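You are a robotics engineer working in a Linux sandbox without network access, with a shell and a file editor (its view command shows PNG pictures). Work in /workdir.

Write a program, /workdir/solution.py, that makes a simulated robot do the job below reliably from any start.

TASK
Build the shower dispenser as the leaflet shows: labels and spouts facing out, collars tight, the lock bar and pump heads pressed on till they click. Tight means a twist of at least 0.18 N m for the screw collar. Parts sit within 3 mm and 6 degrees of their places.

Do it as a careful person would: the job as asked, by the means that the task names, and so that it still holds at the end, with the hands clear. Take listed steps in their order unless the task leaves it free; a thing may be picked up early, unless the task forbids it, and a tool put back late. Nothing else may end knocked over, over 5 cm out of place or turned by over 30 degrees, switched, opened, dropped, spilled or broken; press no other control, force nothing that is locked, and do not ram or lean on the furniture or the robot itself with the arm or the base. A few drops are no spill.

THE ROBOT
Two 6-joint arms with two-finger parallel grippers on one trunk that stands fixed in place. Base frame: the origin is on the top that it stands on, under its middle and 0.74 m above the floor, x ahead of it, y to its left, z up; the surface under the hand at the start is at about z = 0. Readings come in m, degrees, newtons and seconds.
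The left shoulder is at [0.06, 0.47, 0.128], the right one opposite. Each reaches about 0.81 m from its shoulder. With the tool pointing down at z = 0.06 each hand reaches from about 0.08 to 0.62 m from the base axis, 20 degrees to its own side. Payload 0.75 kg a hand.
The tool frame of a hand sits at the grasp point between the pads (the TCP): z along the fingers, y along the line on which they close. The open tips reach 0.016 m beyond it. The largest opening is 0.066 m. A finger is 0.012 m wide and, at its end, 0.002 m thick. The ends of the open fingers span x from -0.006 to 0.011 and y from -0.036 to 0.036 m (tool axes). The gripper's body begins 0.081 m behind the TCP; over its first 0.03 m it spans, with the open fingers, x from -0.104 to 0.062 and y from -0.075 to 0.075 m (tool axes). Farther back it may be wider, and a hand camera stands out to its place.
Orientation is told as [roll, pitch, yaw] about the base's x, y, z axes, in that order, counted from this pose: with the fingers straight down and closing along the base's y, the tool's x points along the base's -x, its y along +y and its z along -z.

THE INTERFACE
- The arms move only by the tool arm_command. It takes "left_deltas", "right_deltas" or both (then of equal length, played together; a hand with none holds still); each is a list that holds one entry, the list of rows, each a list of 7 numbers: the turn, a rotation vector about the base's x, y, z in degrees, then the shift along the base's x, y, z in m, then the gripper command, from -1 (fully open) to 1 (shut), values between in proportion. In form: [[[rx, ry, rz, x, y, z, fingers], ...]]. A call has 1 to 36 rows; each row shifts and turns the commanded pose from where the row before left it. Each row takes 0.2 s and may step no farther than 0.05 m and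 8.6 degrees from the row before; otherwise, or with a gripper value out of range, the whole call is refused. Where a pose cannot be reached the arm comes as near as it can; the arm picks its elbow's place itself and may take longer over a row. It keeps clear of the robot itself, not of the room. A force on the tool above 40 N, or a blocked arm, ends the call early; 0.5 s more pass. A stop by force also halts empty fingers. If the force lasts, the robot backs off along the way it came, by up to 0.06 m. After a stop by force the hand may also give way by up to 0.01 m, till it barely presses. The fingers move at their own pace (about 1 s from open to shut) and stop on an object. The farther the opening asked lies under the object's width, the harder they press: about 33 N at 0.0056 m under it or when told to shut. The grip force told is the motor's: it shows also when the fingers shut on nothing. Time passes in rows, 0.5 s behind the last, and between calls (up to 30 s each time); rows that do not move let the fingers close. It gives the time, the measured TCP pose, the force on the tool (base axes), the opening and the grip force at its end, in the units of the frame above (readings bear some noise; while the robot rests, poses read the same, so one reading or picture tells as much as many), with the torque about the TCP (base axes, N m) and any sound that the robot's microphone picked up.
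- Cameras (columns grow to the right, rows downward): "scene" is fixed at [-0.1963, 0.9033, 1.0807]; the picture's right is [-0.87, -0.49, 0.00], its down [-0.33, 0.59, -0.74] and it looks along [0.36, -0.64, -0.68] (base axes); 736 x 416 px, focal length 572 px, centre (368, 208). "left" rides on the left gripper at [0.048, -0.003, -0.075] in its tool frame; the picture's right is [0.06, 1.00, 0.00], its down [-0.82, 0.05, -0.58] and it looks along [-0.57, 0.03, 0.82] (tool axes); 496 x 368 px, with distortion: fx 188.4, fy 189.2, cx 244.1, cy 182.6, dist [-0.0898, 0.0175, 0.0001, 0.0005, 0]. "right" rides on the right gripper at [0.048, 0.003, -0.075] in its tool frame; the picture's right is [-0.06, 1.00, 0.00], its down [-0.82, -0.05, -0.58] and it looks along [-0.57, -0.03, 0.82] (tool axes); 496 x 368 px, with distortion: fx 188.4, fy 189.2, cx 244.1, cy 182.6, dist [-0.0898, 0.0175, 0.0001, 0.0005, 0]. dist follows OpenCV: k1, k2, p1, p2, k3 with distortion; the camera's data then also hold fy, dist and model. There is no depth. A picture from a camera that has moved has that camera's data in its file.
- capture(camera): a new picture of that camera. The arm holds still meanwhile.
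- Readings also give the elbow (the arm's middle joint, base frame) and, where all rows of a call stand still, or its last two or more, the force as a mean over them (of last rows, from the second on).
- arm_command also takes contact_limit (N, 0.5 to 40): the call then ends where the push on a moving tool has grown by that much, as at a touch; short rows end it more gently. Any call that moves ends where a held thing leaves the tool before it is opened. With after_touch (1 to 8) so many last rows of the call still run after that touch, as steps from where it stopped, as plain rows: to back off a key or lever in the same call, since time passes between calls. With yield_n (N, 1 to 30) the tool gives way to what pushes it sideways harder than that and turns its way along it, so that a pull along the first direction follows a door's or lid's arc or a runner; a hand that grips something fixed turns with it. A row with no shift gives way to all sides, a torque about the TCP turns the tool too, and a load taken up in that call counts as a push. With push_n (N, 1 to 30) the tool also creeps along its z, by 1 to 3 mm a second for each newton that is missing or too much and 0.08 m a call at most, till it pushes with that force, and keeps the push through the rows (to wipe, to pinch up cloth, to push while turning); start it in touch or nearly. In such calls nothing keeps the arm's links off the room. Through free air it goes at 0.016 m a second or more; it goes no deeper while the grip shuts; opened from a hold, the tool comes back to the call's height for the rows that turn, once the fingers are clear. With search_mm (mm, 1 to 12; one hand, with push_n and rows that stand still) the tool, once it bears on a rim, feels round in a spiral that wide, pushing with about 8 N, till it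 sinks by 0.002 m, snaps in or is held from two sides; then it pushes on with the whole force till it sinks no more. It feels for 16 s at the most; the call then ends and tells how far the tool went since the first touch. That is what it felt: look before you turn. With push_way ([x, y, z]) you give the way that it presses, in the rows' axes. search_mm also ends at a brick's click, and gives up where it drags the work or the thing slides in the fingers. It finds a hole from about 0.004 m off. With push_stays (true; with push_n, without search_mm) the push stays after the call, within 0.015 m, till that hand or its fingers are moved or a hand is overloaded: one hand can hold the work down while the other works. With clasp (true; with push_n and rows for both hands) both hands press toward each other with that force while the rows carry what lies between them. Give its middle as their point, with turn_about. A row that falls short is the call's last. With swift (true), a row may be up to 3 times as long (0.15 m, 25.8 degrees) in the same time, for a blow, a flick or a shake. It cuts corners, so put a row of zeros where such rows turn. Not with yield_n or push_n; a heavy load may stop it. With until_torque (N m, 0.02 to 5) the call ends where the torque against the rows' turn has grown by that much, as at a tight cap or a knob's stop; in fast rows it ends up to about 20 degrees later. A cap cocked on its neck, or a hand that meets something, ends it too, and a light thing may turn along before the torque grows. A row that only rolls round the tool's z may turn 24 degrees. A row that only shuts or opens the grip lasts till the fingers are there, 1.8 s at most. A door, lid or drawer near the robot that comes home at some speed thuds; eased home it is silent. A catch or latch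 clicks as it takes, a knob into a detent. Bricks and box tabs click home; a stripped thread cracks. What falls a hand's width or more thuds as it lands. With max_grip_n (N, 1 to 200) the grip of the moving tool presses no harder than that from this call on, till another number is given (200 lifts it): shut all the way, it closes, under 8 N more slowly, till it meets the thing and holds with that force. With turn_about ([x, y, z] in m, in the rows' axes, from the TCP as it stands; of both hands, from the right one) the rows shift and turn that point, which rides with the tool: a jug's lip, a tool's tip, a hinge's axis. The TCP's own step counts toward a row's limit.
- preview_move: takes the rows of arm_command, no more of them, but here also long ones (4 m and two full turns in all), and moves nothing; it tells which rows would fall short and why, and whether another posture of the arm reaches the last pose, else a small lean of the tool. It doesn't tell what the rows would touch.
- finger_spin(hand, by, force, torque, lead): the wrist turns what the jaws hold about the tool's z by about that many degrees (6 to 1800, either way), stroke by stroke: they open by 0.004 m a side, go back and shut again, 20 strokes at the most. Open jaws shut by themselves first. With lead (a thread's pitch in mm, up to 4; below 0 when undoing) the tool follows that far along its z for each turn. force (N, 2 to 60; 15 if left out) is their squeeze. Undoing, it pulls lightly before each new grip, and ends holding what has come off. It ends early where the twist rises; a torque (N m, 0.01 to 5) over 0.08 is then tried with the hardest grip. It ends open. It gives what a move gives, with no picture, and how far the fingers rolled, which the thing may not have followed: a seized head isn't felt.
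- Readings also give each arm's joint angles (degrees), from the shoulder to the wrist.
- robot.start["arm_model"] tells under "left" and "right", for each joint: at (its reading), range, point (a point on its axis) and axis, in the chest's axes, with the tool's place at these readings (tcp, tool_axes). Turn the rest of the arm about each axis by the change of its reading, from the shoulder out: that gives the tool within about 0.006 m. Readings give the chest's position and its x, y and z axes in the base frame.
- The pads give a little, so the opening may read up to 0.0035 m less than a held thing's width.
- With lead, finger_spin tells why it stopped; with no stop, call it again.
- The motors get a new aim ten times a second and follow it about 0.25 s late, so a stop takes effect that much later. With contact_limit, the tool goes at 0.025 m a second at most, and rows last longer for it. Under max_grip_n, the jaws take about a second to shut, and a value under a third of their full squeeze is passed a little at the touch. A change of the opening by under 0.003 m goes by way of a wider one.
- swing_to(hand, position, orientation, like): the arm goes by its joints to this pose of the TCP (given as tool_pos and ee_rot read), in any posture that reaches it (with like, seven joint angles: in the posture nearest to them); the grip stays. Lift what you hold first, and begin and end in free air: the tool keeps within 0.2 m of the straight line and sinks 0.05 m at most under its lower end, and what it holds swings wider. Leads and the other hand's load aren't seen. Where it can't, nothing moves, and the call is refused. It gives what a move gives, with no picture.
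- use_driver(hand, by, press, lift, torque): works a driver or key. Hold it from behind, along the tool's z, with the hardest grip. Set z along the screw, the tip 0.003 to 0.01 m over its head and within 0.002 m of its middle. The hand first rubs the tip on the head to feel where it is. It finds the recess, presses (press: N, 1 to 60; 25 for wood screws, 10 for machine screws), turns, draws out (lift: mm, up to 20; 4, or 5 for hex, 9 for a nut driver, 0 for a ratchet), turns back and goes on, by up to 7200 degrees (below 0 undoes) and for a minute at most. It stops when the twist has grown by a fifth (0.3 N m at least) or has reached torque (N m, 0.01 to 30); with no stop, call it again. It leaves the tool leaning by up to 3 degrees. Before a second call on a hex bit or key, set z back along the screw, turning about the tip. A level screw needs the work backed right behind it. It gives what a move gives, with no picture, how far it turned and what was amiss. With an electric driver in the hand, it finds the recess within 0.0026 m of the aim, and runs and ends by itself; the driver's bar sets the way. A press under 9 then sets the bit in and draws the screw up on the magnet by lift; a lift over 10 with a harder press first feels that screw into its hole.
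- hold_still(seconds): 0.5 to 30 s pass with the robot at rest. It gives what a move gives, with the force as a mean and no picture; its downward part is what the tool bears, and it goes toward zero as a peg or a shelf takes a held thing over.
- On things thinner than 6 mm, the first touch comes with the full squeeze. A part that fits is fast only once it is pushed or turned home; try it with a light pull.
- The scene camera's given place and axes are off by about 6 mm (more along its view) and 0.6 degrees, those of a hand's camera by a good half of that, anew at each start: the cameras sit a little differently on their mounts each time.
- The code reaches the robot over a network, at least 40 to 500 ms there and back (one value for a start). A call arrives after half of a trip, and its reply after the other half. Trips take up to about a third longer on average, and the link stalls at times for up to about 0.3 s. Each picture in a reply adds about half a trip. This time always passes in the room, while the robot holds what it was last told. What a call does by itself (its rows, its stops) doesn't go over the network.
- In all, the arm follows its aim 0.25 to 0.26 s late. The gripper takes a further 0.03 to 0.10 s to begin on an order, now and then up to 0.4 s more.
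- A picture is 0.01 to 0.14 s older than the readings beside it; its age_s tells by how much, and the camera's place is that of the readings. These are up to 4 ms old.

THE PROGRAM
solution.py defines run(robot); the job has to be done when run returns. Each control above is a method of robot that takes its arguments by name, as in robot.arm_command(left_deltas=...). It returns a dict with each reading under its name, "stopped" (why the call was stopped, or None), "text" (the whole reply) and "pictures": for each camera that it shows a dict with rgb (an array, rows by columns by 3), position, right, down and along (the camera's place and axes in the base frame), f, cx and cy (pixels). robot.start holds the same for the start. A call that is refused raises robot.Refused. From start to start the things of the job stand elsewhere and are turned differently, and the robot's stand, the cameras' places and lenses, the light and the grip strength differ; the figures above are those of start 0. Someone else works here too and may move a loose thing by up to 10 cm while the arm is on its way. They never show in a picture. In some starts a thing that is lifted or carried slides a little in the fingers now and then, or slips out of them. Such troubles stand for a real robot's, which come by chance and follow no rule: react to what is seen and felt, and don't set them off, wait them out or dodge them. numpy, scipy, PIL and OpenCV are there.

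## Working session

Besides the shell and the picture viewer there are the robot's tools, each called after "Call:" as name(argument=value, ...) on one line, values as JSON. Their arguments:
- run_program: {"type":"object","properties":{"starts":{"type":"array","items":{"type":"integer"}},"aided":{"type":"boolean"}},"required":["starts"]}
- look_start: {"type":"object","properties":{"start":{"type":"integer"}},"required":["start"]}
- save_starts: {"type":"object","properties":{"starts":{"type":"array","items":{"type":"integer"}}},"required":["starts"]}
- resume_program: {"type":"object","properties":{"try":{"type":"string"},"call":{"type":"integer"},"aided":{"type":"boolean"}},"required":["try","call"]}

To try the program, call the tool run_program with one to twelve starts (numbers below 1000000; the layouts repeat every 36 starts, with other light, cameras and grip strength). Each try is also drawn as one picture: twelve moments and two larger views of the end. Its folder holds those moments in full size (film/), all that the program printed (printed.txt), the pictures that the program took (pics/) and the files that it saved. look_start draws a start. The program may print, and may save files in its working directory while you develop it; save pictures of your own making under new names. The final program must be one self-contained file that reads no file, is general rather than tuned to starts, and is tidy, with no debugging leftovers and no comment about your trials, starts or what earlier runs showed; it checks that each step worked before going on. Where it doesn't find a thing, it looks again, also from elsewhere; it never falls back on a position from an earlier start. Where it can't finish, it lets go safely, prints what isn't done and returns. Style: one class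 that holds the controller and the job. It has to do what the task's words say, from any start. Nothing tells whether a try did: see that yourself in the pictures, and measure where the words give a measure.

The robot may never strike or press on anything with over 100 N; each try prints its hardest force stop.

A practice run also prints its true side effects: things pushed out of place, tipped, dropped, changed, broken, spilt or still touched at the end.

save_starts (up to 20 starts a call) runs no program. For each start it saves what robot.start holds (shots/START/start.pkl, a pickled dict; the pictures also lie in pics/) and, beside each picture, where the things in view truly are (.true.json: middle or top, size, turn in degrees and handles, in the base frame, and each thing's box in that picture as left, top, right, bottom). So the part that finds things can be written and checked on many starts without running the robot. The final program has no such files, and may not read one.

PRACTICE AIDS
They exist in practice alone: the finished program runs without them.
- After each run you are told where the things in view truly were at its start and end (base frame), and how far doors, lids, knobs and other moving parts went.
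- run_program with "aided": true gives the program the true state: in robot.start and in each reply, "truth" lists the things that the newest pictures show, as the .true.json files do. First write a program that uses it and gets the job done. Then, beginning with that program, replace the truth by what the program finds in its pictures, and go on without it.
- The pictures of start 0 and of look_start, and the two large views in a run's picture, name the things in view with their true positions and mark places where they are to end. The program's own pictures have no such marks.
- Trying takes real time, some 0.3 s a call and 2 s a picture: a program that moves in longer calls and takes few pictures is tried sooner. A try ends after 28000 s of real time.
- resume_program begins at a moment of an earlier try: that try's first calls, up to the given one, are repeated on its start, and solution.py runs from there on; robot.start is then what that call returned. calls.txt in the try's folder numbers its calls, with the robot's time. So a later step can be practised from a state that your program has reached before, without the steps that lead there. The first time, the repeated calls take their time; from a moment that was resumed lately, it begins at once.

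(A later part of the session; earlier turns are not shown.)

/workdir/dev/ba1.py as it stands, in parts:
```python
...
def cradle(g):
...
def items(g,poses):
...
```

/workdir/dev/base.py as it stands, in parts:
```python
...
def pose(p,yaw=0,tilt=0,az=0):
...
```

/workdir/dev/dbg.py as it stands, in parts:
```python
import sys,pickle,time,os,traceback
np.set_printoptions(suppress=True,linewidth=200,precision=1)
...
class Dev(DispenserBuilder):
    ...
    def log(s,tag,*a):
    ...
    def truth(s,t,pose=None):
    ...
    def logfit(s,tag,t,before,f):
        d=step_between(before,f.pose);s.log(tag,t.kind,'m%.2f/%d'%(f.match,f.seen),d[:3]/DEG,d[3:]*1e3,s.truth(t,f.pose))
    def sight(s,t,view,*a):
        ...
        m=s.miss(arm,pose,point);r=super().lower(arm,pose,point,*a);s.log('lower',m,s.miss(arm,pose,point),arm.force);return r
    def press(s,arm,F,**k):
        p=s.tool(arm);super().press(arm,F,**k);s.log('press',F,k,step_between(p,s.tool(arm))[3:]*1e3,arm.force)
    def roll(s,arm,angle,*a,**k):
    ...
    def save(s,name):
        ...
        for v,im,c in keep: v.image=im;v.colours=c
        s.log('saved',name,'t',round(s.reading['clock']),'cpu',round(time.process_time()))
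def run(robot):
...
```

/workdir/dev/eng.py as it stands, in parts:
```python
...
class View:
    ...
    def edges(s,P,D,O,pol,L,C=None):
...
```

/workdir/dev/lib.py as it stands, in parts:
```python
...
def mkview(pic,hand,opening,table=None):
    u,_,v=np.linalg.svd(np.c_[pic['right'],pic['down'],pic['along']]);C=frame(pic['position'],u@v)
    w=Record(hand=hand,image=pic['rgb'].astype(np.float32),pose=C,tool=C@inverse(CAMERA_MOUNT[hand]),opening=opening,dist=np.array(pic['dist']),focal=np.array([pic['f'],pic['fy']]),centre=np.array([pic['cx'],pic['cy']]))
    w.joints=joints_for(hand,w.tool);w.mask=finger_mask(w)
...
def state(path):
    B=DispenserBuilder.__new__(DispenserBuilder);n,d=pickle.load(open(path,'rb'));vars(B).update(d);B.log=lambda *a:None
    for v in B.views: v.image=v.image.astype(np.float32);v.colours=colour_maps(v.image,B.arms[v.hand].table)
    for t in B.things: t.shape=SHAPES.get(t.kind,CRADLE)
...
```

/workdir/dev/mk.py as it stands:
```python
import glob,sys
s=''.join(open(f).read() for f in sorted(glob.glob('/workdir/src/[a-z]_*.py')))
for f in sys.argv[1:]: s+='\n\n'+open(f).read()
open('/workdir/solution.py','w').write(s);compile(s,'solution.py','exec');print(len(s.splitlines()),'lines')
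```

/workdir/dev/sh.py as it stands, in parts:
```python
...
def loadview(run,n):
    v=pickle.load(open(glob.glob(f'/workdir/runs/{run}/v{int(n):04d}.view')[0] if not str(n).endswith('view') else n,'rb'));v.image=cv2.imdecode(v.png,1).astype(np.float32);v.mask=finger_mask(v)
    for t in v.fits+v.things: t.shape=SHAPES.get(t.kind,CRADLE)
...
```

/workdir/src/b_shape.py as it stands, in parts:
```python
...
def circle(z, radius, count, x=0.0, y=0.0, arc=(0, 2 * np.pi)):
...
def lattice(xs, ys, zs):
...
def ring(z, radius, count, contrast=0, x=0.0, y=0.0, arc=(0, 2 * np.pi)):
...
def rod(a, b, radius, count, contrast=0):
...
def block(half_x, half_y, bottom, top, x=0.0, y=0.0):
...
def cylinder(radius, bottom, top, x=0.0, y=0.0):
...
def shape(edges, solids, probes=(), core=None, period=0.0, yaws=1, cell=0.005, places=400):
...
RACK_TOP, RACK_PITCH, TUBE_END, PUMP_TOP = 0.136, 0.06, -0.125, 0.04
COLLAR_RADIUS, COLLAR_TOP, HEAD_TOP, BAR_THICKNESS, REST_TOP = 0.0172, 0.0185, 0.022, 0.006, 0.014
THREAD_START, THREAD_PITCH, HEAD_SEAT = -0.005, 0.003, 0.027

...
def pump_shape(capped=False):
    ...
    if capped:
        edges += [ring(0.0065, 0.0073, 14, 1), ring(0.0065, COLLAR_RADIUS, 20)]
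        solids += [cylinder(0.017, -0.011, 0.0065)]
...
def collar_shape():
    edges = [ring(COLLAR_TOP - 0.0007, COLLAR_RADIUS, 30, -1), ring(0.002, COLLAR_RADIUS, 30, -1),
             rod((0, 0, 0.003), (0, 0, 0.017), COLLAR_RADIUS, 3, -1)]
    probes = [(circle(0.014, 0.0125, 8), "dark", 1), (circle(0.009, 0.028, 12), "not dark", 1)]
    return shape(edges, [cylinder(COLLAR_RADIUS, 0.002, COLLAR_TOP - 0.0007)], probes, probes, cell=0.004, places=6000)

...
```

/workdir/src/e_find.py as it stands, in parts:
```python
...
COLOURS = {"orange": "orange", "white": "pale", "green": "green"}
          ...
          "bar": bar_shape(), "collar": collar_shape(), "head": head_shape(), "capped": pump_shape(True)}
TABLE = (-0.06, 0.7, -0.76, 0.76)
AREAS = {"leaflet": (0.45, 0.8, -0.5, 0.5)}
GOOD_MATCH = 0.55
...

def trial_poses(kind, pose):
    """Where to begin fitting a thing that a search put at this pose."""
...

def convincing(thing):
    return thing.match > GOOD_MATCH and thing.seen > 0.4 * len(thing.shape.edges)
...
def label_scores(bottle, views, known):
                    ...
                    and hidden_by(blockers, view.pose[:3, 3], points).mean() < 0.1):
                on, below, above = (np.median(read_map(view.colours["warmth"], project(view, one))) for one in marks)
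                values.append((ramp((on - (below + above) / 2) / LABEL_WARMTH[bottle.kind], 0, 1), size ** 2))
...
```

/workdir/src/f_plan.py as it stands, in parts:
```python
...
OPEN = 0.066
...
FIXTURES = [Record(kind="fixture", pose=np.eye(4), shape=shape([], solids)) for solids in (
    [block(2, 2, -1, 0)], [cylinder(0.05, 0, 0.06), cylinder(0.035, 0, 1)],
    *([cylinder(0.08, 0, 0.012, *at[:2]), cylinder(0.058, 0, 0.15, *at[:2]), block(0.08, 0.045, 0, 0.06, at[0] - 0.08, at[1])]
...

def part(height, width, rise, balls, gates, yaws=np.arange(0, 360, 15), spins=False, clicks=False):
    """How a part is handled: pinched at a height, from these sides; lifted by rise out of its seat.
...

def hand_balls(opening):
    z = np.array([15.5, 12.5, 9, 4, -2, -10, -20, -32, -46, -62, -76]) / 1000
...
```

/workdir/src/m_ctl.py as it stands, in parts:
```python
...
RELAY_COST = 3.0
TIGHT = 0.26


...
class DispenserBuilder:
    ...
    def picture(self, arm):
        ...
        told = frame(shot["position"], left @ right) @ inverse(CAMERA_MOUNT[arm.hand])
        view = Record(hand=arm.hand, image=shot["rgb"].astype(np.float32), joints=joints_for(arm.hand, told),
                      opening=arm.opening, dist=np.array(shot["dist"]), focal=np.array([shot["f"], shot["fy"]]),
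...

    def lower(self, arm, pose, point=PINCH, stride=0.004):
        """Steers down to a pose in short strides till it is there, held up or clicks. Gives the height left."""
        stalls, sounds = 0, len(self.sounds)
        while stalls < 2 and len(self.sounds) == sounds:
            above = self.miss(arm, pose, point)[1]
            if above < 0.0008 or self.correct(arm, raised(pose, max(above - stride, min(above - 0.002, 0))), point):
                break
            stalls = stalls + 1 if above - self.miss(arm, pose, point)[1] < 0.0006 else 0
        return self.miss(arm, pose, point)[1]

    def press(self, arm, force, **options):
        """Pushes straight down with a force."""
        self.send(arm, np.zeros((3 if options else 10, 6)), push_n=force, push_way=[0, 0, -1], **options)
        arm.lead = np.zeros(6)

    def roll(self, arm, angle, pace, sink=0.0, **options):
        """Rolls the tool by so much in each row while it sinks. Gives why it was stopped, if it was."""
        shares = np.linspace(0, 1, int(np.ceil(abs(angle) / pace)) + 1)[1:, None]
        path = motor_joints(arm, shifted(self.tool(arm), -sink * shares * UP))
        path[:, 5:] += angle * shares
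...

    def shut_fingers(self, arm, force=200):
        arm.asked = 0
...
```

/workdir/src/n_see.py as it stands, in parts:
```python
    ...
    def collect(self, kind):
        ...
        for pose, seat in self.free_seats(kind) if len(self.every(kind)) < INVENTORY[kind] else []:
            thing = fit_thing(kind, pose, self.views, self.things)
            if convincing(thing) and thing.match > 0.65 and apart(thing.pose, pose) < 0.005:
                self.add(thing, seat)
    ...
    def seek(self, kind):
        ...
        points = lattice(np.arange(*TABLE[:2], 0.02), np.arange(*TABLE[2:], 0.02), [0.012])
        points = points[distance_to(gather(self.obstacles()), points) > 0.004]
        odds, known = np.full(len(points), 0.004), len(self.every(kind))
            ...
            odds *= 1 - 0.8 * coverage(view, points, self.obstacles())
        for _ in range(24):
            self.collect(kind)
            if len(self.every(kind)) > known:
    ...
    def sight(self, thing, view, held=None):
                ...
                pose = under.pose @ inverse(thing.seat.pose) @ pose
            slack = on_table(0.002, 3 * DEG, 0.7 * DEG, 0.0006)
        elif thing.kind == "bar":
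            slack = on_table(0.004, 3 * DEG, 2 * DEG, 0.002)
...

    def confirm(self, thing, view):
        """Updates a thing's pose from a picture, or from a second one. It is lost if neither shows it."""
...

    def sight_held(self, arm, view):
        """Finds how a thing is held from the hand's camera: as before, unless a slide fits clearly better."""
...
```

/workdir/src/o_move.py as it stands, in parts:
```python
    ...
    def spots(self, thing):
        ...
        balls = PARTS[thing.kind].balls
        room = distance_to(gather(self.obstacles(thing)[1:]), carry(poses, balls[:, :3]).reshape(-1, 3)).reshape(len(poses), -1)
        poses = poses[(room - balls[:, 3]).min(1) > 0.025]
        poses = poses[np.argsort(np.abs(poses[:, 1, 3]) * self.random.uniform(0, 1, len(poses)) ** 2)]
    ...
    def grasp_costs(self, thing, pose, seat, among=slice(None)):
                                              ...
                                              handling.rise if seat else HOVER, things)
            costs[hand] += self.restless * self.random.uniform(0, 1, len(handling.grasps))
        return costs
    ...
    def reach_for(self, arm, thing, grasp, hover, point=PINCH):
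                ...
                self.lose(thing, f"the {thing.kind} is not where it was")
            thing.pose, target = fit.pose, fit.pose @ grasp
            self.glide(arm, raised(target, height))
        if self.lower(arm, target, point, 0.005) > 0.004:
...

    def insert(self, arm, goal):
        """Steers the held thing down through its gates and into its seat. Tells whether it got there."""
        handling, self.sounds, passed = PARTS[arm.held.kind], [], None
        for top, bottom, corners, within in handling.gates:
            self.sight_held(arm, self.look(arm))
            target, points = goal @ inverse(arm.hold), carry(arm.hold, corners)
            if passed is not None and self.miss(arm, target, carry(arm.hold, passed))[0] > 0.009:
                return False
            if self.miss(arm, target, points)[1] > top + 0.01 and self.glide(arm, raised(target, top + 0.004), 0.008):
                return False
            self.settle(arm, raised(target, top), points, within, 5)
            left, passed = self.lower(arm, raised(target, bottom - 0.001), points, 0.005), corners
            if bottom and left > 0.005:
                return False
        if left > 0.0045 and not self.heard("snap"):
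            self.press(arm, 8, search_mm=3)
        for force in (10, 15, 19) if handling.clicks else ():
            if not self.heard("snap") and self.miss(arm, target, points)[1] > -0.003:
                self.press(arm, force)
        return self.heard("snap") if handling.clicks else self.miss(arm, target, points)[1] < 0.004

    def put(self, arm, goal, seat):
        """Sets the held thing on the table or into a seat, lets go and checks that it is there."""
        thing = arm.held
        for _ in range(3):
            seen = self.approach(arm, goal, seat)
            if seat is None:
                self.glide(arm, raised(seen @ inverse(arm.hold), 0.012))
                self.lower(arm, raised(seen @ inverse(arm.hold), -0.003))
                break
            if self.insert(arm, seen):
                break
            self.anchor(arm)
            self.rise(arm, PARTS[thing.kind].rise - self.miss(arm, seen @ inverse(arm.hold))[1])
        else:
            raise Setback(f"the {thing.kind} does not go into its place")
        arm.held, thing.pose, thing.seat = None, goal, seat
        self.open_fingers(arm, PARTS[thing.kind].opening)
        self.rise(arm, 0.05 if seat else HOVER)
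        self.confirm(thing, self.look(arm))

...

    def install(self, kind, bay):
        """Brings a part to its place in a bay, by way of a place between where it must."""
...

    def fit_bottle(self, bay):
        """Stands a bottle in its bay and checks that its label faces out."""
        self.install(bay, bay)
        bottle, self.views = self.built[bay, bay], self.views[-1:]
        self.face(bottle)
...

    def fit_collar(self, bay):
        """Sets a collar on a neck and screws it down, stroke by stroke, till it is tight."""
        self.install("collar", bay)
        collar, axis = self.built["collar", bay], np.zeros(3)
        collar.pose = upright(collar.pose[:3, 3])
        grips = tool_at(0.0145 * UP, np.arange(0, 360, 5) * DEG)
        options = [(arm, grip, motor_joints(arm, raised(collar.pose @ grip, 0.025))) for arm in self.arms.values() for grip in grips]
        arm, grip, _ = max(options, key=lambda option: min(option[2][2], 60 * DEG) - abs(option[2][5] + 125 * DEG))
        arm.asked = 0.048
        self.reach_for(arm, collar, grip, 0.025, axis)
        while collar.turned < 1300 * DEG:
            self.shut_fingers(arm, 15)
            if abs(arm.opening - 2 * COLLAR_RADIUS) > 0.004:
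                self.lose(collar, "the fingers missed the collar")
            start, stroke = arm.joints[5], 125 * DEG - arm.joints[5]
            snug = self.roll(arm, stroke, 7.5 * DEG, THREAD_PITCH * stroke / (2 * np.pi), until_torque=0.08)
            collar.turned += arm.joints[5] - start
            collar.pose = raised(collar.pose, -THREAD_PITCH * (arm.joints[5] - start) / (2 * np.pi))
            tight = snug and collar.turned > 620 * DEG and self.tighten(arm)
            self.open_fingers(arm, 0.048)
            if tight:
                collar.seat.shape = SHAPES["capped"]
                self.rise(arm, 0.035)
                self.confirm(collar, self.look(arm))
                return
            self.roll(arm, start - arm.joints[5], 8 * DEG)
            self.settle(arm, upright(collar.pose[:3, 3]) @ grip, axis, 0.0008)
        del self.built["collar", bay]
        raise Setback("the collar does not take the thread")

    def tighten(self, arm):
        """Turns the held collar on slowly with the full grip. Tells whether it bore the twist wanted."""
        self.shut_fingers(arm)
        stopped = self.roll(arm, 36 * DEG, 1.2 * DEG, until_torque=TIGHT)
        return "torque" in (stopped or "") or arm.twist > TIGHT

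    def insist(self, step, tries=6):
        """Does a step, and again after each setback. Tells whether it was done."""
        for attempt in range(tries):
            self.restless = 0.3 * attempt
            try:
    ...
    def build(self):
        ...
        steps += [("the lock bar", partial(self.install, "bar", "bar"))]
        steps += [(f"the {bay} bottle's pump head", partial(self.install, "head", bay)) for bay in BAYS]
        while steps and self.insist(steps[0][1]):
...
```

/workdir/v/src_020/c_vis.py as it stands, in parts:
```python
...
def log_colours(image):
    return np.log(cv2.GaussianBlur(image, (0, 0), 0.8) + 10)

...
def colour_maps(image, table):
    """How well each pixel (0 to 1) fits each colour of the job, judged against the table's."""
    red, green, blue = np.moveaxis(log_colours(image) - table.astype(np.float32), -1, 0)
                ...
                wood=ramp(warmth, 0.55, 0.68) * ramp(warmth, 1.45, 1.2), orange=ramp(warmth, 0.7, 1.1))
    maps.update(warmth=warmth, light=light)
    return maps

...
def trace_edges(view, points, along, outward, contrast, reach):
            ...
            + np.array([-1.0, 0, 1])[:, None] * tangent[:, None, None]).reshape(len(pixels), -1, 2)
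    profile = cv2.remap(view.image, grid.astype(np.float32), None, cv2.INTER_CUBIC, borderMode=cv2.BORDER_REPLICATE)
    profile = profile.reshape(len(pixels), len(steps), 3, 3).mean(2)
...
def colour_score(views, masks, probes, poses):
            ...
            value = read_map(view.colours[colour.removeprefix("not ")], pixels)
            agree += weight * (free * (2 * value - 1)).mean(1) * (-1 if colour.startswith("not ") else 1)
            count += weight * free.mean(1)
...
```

```bash
cd /workdir; cp -r src /workdir/dev/src_023; cat > dev/ed.py <<'E'
def rep(f,a,b,n=1):
    p='/workdir/src/'+f;s=open(p).read();assert s.count(a)>=1 and (n==0 or s.count(a)==n),(f,a,s.count(a));open(p,'w').write(s.replace(a,b))
def cut(f,a,z,b):
    "replace from a up to (not including) z"
    p='/workdir/src/'+f;s=open(p).read();i=s.index(a);j=s.index(z,i+1) if z else len(s);open(p,'w').write(s[:i]+b+s[j:])
E
cat > dev/t.py <<'E'
from ed import *
rep('b_shape.py','''    edges = [ring(COLLAR_TOP - 0.0007, COLLAR_RADIUS, 30, -1), ring(0.002, COLLAR_RADIUS, 30, -1),
             rod((0, 0, 0.003), (0, 0, 0.017), COLLAR_RADIUS, 3, -1)]''','''    edges = [ring(COLLAR_TOP, COLLAR_RADIUS, 30), ring(COLLAR_TOP, 0.0076, 14), ring(0.0011, COLLAR_RADIUS, 30, -1),
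             rod((0, 0, 0.003), (0, 0, 0.016), COLLAR_RADIUS, 3, -1)]''')
rep('b_shape.py','cylinder(COLLAR_RADIUS, 0.002, COLLAR_TOP - 0.0007)','cylinder(COLLAR_RADIUS, 0.0011, COLLAR_TOP)')
rep('b_shape.py','= 0.0172, 0.0185,','= 0.017, 0.0184,')
rep('b_shape.py','ring(0.0065, COLLAR_RADIUS, 20)]','ring(0.0065, 0.0172, 20)]')
rep('b_shape.py','THREAD_START, THREAD_PITCH, HEAD_SEAT = -0.005, 0.003, 0.027','THREAD_START, THREAD_LENGTH, THREAD_PITCH, HEAD_SEAT = -0.005, 0.006, 0.003, 0.027')
rep('c_vis.py','np.log(cv2.GaussianBlur(image, (0, 0), 0.8) + 10)','np.log(cv2.GaussianBlur(image.astype(np.float32), (0, 0), 0.8) + 10)')
rep('c_vis.py','How well each pixel (0 to 1) fits each colour of the job, judged against the table\'s.','How well each pixel (0 to 255) fits each colour of the job, judged against the table\'s, and its warmth.')
rep('c_vis.py','''    maps.update(warmth=warmth, light=light)
    return maps''','''    return {"warmth": warmth.astype(np.float16), **{name: (255 * one).astype(np.uint8) for name, one in maps.items()}}''')
rep('c_vis.py','profile = cv2.remap(view.image, grid.astype(np.float32), None, cv2.INTER_CUBIC, borderMode=cv2.BORDER_REPLICATE)','''profile = cv2.remap(view.image.astype(np.float32), grid.astype(np.float32), None, cv2.INTER_CUBIC,
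                        borderMode=cv2.BORDER_REPLICATE)''')
rep('c_vis.py','(free * (2 * value - 1))','(free * (value / 127.5 - 1))')
rep('m_ctl.py','image=shot["rgb"].astype(np.float32)','image=np.array(shot["rgb"], np.uint8)')
rep('e_find.py','(np.median(read_map(view.colours["warmth"], project(view, one))) for one in marks)','(float(np.median(read_map(view.colours["warmth"], project(view, one)))) for one in marks)')
# seated fits
cut('e_find.py','def trial_poses','def convincing','''def trial_poses(kind, pose, seated):
    """Where to begin fitting a thing that a search put at this pose, or that may sit, well or badly, in a seat there."""
    if seated:
        return [raised(pose, height) for height in (0, -0.005, 0.005, 0.01, 0.015)]
    if kind == "bar":
        return [pose @ frame(z * UP, turn(1, roll * DEG)) for z, roll in ((0, 0), (0.013, 0), (0.007, 15), (0.007, -15))]
    step = SHAPES[kind].cell
    return [nudged(pose, np.array([0, 0, yaw * DEG, x * step, y * step, 0]))
            for yaw, x, y in ((0, 0, 0), (6, 1, 0), (-6, -1, 0), (-3, 0, 1), (3, 0, -1))]


def fit_thing(kind, pose, views, known, seat=None):
    """The best fit of a thing's edges near a pose."""
    seated = seat is not None and seat.kind != "rack"
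    slack = on_table(0.008, 6 * DEG, 6 * DEG, 0.006) if kind == "bar" else on_table(2 * SHAPES[kind].cell)
    slack = on_table(0.003, 12 * DEG, 4 * DEG, 0.003) if seated else slack
    views, best = facing(views, pose, 0.65 if kind == "leaflet" else 0.5), None
    for start in trial_poses(kind, pose, seated):
        fit = fit_pose(Record(shape=SHAPES[kind], pose=start), views, slack, known, (7, 5, 3.5, 2.5, 2, 1.5))
        if best is None or fit.match > best.match:
            best = fit
        if best.match > 0.75:
            break
    return Record(kind=kind, shape=SHAPES[kind], **vars(best))


''')
rep('e_find.py','TABLE = (-0.06, 0.7, -0.76, 0.76)','TABLE = (-0.06, 0.66, -0.74, 0.74)')
rep('f_plan.py','''    [block(2, 2, -1, 0)], [cylinder(0.05, 0, 0.06), cylinder(0.035, 0, 1)],''','''    [block(2, 2, -1, 0)], [block(0.1, 2, 0, 1, x=0.82)], *([block(2, 0.1, 0, 1, y=y)] for y in (-0.89, 0.89)),
    [cylinder(0.05, 0, 0.06), cylinder(0.035, 0, 1)],''')
cut('f_plan.py','def part(','def hand_balls','''def part(height, width, rise, balls, gates, play, yaws=np.arange(0, 360, 15), spins=False, clicks=False, long=False):
    """How a part is handled: pinched at a height, from these sides; lifted by rise out of its seat.

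    gates: the narrow places on its way down into the seat, each with the heights at which it begins
    and ends, the points of the part that must pass it, and how near they must come.
    play: held up higher than this over its seat, it hangs on a rim. spins: it fits its seat from any
    of its sides. clicks: it is pressed on. long: the camera should see it from the side.
    """
    leans = np.array([0, 10, 20, 30, 40, 50, 60, -15, -30]) * DEG
    grasps = tool_at(height * UP, np.array(yaws)[None] * DEG, leans[:, None]) @ frame(-PINCH)
    return Record(grasps=grasps.reshape(-1, 4, 4), sides=len(yaws), width=width, opening=min(width + 0.018, OPEN),
                  rise=rise, balls=np.array(balls, float), gates=gates, play=play, spins=spins, clicks=clicks,
                  blind=np.repeat(long * (leans < 0), len(yaws)))


FOOT, PIN_HOLES = np.zeros(3), lattice([0], [-POST_Y, POST_Y], [0])
BOTTLE_PART = part(0.136, 0.0256, 0.052, [(0, 0, z, 0.032) for z in (0.026, 0.05, 0.075, 0.1)],
                   [(0.045, 0.028, FOOT, 0.0009), (0.007, 0, FOOT, 0.004)], 0.006)
PARTS = {**dict.fromkeys(COLOURS, BOTTLE_PART),
         "pump": part(0.0145, 0.0138, 0.137, [(0, 0, -0.003, 0.014)] + [(0, 0, z, 0.008) for z in np.linspace(-0.12, -0.02, 8)],
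                      [(0.133, 0.098, TUBE_END * UP, 0.0015), (0.04, 0, FOOT, 0.001)], 0.006, spins=True, long=True),
         "collar": part(0.0115, 0.0344, 0.054, [(x, y, 0.009, 0.012) for x, y, _ in circle(0, 0.008, 4)],
                        [(0.051, 0.026, FOOT, 0.0012), (0.02, 0, FOOT, 0.0005)], 0.003, spins=True),
         "bar": part(0.0085, 0.054, 0.068, [(x, y, 0.003, 0.011) for x, y, _ in lattice([-0.018, 0.018], np.linspace(-0.123, 0.123, 13), [0])],
                     [(0.028, 0, PIN_HOLES, 0.0008)], 0.007, yaws=(90, 270), spins=True, clicks=True),
         "head": part(0.013, 0.0252, HOVER, [(0, 0, 0.011, 0.014), (-0.02, 0, 0.018, 0.006), (-0.032, 0, 0.018, 0.006)],
                      [(0.018, 0, FOOT, 0.0005)], 0.007, yaws=[k + yaw for k in (0, 180) for yaw in range(-24, 25, 12)], clicks=True)}
HOPS = np.array([(1.3, 0), (-1.3, 0), (0.5, 1.2), (0.5, -1.2), (-0.7, -1.1), (-0.7, 1.1), (0, 0), (2.6, 0), (-2.6, 0),
                 (1.9, 1.6), (1.9, -1.6), (-1.9, -1.6), (-1.9, 1.6), (0, 2.4), (0, -2.4)]) / 1000 @ np.eye(2, 3)


''')
cut('m_ctl.py','    def lower(','    def roll(','''    def lower(self, arm, pose, point=PINCH, stride=0.004):
        """Steers down to a pose in short strides till it is there, touches or clicks. Gives the height left."""
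        stalls, sounds, unloaded = 0, len(self.sounds), np.inf
        while stalls < 2 and len(self.sounds) == sounds:
            above, unloaded = self.miss(arm, pose, point)[1], min(unloaded, max(arm.force[2], 0))
            if above < 0.0008 or self.correct(arm, raised(pose, max(above - stride, min(above - 0.002, 0))), point):
                break
            sunk = above - self.miss(arm, pose, point)[1]
            stalls = stalls + 1 if sunk < 0.0006 else 0
            if sunk < stride / 2 and arm.force[2] > unloaded + TOUCH:
                break
        return self.miss(arm, pose, point)[1]

    def press(self, arm, force):
        """Pushes straight down with a force."""
        self.send(arm, np.zeros((10, 6)), push_n=force, push_way=[0, 0, -1])
        arm.lead = np.zeros(6)

''')
rep('m_ctl.py','TIGHT = 0.26\n','TOUCH, TIGHT = 5.5, 0.26\n')
rep('n_see.py','fit_thing(kind, pose, self.views, self.things)\n            if','fit_thing(kind, pose, self.views, self.things, seat)\n            if')
rep('n_see.py','''        points = points[distance_to''','''        points = np.vstack([points] + [carry(pose, SHAPES[kind].edges[::3, :3]) for pose, _ in self.free_seats(kind)])
        points = points[distance_to''')
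rep('n_see.py','for _ in range(24):\n            self.collect','for _ in range(16):\n            self.collect')
rep('n_see.py','''            slack = on_table(0.002, 3 * DEG, 0.7 * DEG, 0.0006)
''','''            slack = (on_table(0.0015, 3 * DEG, 2 * DEG, 0.003) if thing.kind == "collar"
                     else on_table(0.002, 6 * DEG, 0.7 * DEG, 0.0006))
''')
cut('n_see.py','    def confirm','    def sight_held','''    def confirm(self, thing, fast=False):
        """Updates a thing's pose from the hand over it, or from elsewhere. Unless it is fast, it is lost if unseen."""
        fit = self.sight(thing, self.look(min(self.arms.values(), key=lambda arm: apart(self.tool(arm), thing.pose))))
        if fit.match < GOOD_MATCH or fit.seen < 12:
            fit = self.sight(thing, self.look_at(carry(thing.pose, thing.shape.edges[:, :3]), distance=0.15))
        if fit.match >= GOOD_MATCH:
            thing.pose = fit.pose
        elif not fast:
            self.lose(thing, f"the {thing.kind} is not where it was put")

''')
rep('o_move.py','self.confirm(thing, self.look(arm))','self.confirm(thing, fast=seat is not None and PARTS[thing.kind].clicks)')
rep('o_move.py','costs[hand] += self.restless *','costs[hand] += 5 * handling.blind + self.restless *')
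cut('o_move.py','    def insert(','    def put(','''    def insert(self, arm, goal):
        """Steers the held thing down through its gates and into its seat. Tells whether it got there."""
        handling, self.sounds, passed = PARTS[arm.held.kind], [], None
        for top, bottom, corners, within in handling.gates:
            self.sight_held(arm, self.look(arm))
            target, points = goal @ inverse(arm.hold), carry(arm.hold, corners)
            if passed is not None and self.miss(arm, target, carry(arm.hold, passed))[0] > 0.009:
                return False
            if self.miss(arm, target, points)[1] > top + 0.01 and self.glide(arm, raised(target, top + 0.004), 0.008):
                return False
            self.settle(arm, raised(target, top), points, within, 5)
            left = self.lower(arm, raised(target, bottom - 0.001), points, 0.005 if bottom else 0.0035)
            if bottom and left > 0.006:
                return False
            passed = corners
        if not self.feel_in(arm, target, points, handling.play):
            return False
        for force in (10, 15, 19) if handling.clicks else ():
            if not self.heard("snap") and self.miss(arm, target, points)[1] > -0.003:
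                self.press(arm, force)
        return self.heard("snap") or not handling.clicks

    def feel_in(self, arm, target, points, play):
        """While a rim holds the thing up, lifts it a little and tries beside. Tells whether it sank in."""
        axes = turn(2, yaw_of(self.tool(arm)))
        centre, hops, least = target, [], np.inf
        for _ in range(24):
            left = self.miss(arm, target, points)[1]
            if left < play or self.heard("snap"):
                return True
            if left < least - 0.0025:
                shift = np.mean(np.reshape(carry(self.tool(arm), points) - carry(target, points), (-1, 3)), 0)
                centre, hops, least = shifted(target, shift * (1, 1, 0)), list(HOPS), left
            if not hops:
                break
            spot = shifted(centre, axes @ hops.pop(0))
            self.rise(arm, 0.003)
            self.settle(arm, raised(spot, least + 0.003), points, 0.0004, 4)
            self.lower(arm, raised(spot, -0.001), points, 0.003)
        return False

''')
cut('o_move.py','    def install(','    def fit_bottle','''    def sits_right(self, thing, goal):
        error = step_between(goal, thing.pose)
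        askew = 0 if thing.kind not in BAYS else abs(error[2]) if thing.faced else np.pi
        return thing.seat is not None and apart(thing.pose, goal) < 0.008 and error[5] < 0.0035 and max(askew, lean_of(thing.pose)) < 5 * DEG

    def install(self, kind, bay):
        """Brings a part to its place in a bay, by way of a place between where it must. Gives the part."""
        for _ in range(6):
            if (kind, bay) in self.built:
                return self.built[kind, bay]
            if kind in self.last_seen or not self.loose(kind):
                self.seek(kind)
            goal, seat = self.place_of(kind, bay)
            thing = max(self.loose(kind), key=lambda one: one.pose[1, 3] + 2 * (apart(one.pose, goal) < 0.02))
            if kind in BAYS and not thing.faced:
                self.face(thing)
            if not self.sits_right(thing, goal):
                move, grasps = self.plan_move(thing, goal, seat), PARTS[kind].grasps
                self.pick(move.arm, thing, grasps[move.take])
                self.put(move.arm, move.goal @ grasps[move.leave] @ inverse(grasps[move.take]), move.seat)
            if self.sits_right(thing, goal):
                self.built[kind, bay] = thing
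        raise Setback(f"the {kind} does not come to sit right")

''')
rep('o_move.py','''        self.install(bay, bay)
        bottle, self.views = self.built[bay, bay], self.views[-1:]''','''        bottle = self.install(bay, bay)
        self.views = self.views[-1:]''')
cut('o_move.py','    def fit_collar(','    def insist','''    def fit_collar(self, bay):
        """Sets a collar on a neck and screws it down, stroke by stroke, till it is tight."""
        collar, axis = self.install("collar", bay), np.zeros(3)
        grips = tool_at(0.0145 * UP, np.arange(0, 360, 5) * DEG) @ frame((-0.001, 0, 0))
        options = [(arm, grip, motor_joints(arm, raised(upright(collar.pose[:3, 3]) @ grip, 0.025)))
                   for arm in self.arms.values() for grip in grips]
        arm, grip, _ = max(options, key=lambda option: min(option[2][2], 60 * DEG) - abs(option[2][5] + 125 * DEG))
        arm.asked, collar.pose = 0.048, upright(collar.pose[:3, 3])
        self.reach_for(arm, collar, grip, 0.025, axis)
        start, lowest = arm.joints[5], self.place_of("collar", bay)[0][2, 3] - THREAD_LENGTH
        for _ in range(9):
            self.grip_collar(arm, collar, 15)
            stroke = 125 * DEG - arm.joints[5]
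            sink = np.clip(collar.pose[2, 3] - lowest, 0, THREAD_PITCH * stroke / (2 * np.pi))
            snug = self.roll(arm, stroke, 7.5 * DEG, sink, until_torque=0.08)
            turned = arm.joints[5] - start
            collar.turned += turned
            collar.pose = upright(collar.pose[:3, 3] - sink * turned / stroke * UP)
            self.open_fingers(arm, 0.048)
            if snug and (collar.turned > 600 * DEG or turned < 60 * DEG) and self.tighten(arm, collar):
                self.rise(arm, 0.035)
                collar.seat.shape = SHAPES["capped"]
                self.confirm(collar, fast=True)
                return
            self.roll(arm, start - arm.joints[5], 8 * DEG)
            self.settle(arm, collar.pose @ grip, axis, 0.0008)
        self.lose(collar, "the collar does not take the thread")

    def grip_collar(self, arm, collar, force):
        self.shut_fingers(arm, force)
        if abs(arm.opening - 2 * COLLAR_RADIUS + 0.001) > 0.004:
            raise Setback("the fingers missed the collar")

    def tighten(self, arm, collar):
        """Turns a collar slowly with the pads' middle and the full grip. Tells whether it twice bore the twist wanted."""
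        self.roll(arm, min(80 * DEG - arm.joints[5], -10 * DEG), 8 * DEG)
        heading = yaw_of(self.tool(arm)) + np.pi
        self.settle(arm, tool_at(collar.pose[:3, 3] + 0.0145 * UP, heading) @ frame((-0.0025, 0, 0)), np.zeros(3))
        self.grip_collar(arm, collar, 200)
        tight = all("torque" in (self.roll(arm, angle, 1.2 * DEG, until_torque=TIGHT) or "") or arm.twist > TIGHT
                    for angle in (42 * DEG, 24 * DEG))
        self.open_fingers(arm, 0.048)
        return tight

    def fit_head(self, bay):
        """Presses a pump head on and, if its spout points aside, turns it to face out."""
        head, handling = self.install("head", bay), PARTS["head"]
        for _ in range(3):
            if abs(wrapped(yaw_of(head.pose) - yaw_of(self.cradle.pose))) < 3.5 * DEG:
                return
            costs = self.grasp_costs(head, head.pose, head.seat)
            move = self.best_move(head, costs, costs)
            move.arm.asked = handling.opening
            self.reach_for(move.arm, head, handling.grasps[move.take], HOVER)
            self.shut_fingers(move.arm)
            goal = nudged(head.pose, np.r_[UP * wrapped(yaw_of(self.cradle.pose) - yaw_of(head.pose)), FOOT])
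            self.glide(move.arm, goal @ inverse(head.pose) @ self.tool(move.arm))
            head.pose = goal
            self.open_fingers(move.arm, handling.opening)
            self.rise(move.arm, 0.05)
            self.confirm(head, fast=True)

''')
rep('o_move.py','partial(self.install, "head", bay)','partial(self.fit_head, bay)')
rep('o_move.py','''            thing.pose, target = fit.pose, fit.pose @ grasp
''','''            thing.pose = upright(fit.pose[:3, 3], yaw_of(thing.pose)) if thing.kind == "collar" else fit.pose
            target = thing.pose @ grasp
''')
E
python3 dev/t.py && sed -i 's/v.image=cv2.imdecode(v.png,1).astype(np.float32)/v.image=cv2.imdecode(v.png,1)/' dev/sh.py && sed -i "s/v.image=v.image.astype(np.float32);//; s/image=pic\['rgb'\].astype(np.float32)/image=pic['rgb']/" dev/lib.py
python3 - <<'E'
s=open('/workdir/dev/dbg.py').read()
s=s.replace("""    def shut_fingers(s""","""    def feel_in(s,arm,target,points,play):
        n=s.robot.n;m=s.miss(arm,target,points);r=super().feel_in(arm,target,points,play);s.log('feel',arm.held.kind,r,s.robot.n-n,m,(np.reshape(carry(s.tool(arm),points)-carry(target,points),(-1,3)).mean(0)@turn(2,yaw_of(s.tool(arm))))*1e3);return r
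    def shut_fingers(s""").replace("def press(s,arm,F,**k):\n        p=s.tool(arm);super().press(arm,F,**k);s.log('press',F,k,","def press(s,arm,F):\n        p=s.tool(arm);super().press(arm,F);s.log('press',F,")
s=s.replace("'cpu',round(time.process_time()))","'cpu',round(time.process_time()),'MB',resource.getrusage(0).ru_maxrss//1024)").replace("import sys,pickle","import resource,sys,pickle")
open('/workdir/dev/dbg.py','w').write(s)
E
cat > dev/t.py <<'E'
from lib import *
import resource
for r in ('023_start0','023_start5','023_start22'):
    B=state(f'/workdir/runs/{r}/survey.state');old=B.things;B.things=[B.cradle];t0=time.time()
    for k in INVENTORY: B.collect(k)
    print(r,len(old),len(B.things),round(time.time()-t0),[round(t.match,2) for t in B.every('collar')],[round(t.match,2) for t in old if t.kind=='collar'],resource.getrusage(0).ru_maxrss//1024)
    t0=time.time();B.random=np.random.default_rng(0);B.spots(B.every('bar')[0]);print(time.time()-t0,resource.getrusage(0).ru_maxrss//1024)
E
python3 dev/t.py
```

```text
023_start0 17 17 43 [np.float64(0.93), np.float64(0.95), np.float64(0.99)] [np.float64(0.91), np.float64(0.94), np.float64(0.94)] 246
0.9933955669403076 476
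023_start5 16 16 46 [np.float64(0.94), np.float64(0.97), np.float64(0.91)] [np.float64(0.86), np.float64(0.91), np.float64(0.83)] 476
0.8465440273284912 494
023_start22 17 17 54 [np.float64(0.99), np.float64(0.98), np.float64(0.95)] [np.float64(0.92), np.float64(0.96), np.float64(0.89)] 494
0.9945816993713379 530
```

```bash
cd /workdir; cat > dev/t.py <<'E'
from ed import *
rep('o_move.py','''        room = distance_to(gather(self.obstacles(thing)[1:]), carry(poses, balls[:, :3]).reshape(-1, 3)).reshape(len(poses), -1)
''','''        points = carry(poses, balls[:, :3]).reshape(-1, 3)
        room = np.min([distance_to(gather([other]), points) for other in self.obstacles(thing)[1:]], 0).reshape(len(poses), -1)
''')
cut('o_move.py','    def fit_collar(','    def fit_head','''    def fit_collar(self, bay):
        """Sets a collar on a neck and screws it down, stroke by stroke, till it is tight."""
        collar = self.install("collar", bay)
        grips = tool_at(COLLAR_GRIP * UP, np.arange(0, 360, 5) * DEG)
        options = [(arm, grip, motor_joints(arm, raised(upright(collar.pose[:3, 3]) @ grip, 0.025)))
                   for arm in self.arms.values() for grip in grips]
        arm, grip, _ = max(options, key=lambda option: min(option[2][2], 60 * DEG) - abs(option[2][5] + STROKE_END))
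        arm.asked, collar.pose = COLLAR_OPENING, upright(collar.pose[:3, 3])
        self.reach_for(arm, collar, grip, 0.025, FOOT)
        start, lowest = arm.joints[5], self.place_of("collar", bay)[0][2, 3] - THREAD_LENGTH
        for _ in range(9):
            self.grip_collar(arm, collar, 0.001, 15)
            stroke = STROKE_END - start
            sink = np.clip(collar.pose[2, 3] - lowest, 0, THREAD_PITCH * stroke / (2 * np.pi))
            snug = self.roll(arm, stroke, 7.5 * DEG, sink, until_torque=0.08)
            turned = arm.joints[5] - start
            collar.turned, collar.pose = collar.turned + turned, raised(collar.pose, -sink * turned / stroke)
            self.open_fingers(arm, COLLAR_OPENING)
            if snug and (collar.turned > 600 * DEG or turned < 60 * DEG) and self.tighten(arm, collar):
                self.rise(arm, 0.035)
                collar.seat.shape = SHAPES["capped"]
                self.confirm(collar, fast=True)
                return
            self.roll(arm, start - arm.joints[5], 8 * DEG)
        self.lose(collar, "the collar does not take the thread")

    def grip_collar(self, arm, collar, offset, force):
        """Looks at the collar between the open fingers and grips it, this far from the roll's axis."""
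        fit = self.sight(collar, self.look(arm))
        if fit.match > GOOD_MATCH:
            collar.pose = upright(fit.pose[:3, 3])
        grip = tool_at(carry(collar.pose, COLLAR_GRIP * UP), yaw_of(self.tool(arm)) - np.pi)
        self.settle(arm, grip @ frame((-offset, 0, 0)), FOOT)
        self.shut_fingers(arm, force)
        if abs(arm.opening - 2 * COLLAR_RADIUS + 0.001) > 0.004:
            raise Setback("the fingers missed the collar")

    def tighten(self, arm, collar):
        """Turns a collar slowly with the pads' middle and the full grip. Tells whether it twice bore the twist wanted."""
        self.roll(arm, min(80 * DEG - arm.joints[5], -10 * DEG), 8 * DEG)
        self.grip_collar(arm, collar, 0.0025, 200)
        tight = all("torque" in (self.roll(arm, angle, 1.2 * DEG, until_torque=TIGHT) or "") or arm.twist > TIGHT
                    for angle in (42 * DEG, 24 * DEG))
        self.open_fingers(arm, COLLAR_OPENING)
        return tight

''')
rep('m_ctl.py','TOUCH, TIGHT = 5.5, 0.26\n','TOUCH, TIGHT = 5.5, 0.26\nCOLLAR_GRIP, COLLAR_OPENING, STROKE_END = 0.0145, 0.048, 125 * DEG\n')
E
python3 dev/t.py; python3 - <<'E'
s=open('/workdir/dev/dbg.py').read()
s=s.replace("d[3:]*1e3,s.truth(t,f.pose))","d[3:]*1e3,s.truth(t,f.pose),f.pose[2,3]+1e-9 if f.pose[2,3]<.2 else '')")
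open('/workdir/dev/dbg.py','w').write(s)
E
python3 dev/mk.py dev/dbg.py
```

```text
1825 lines
```

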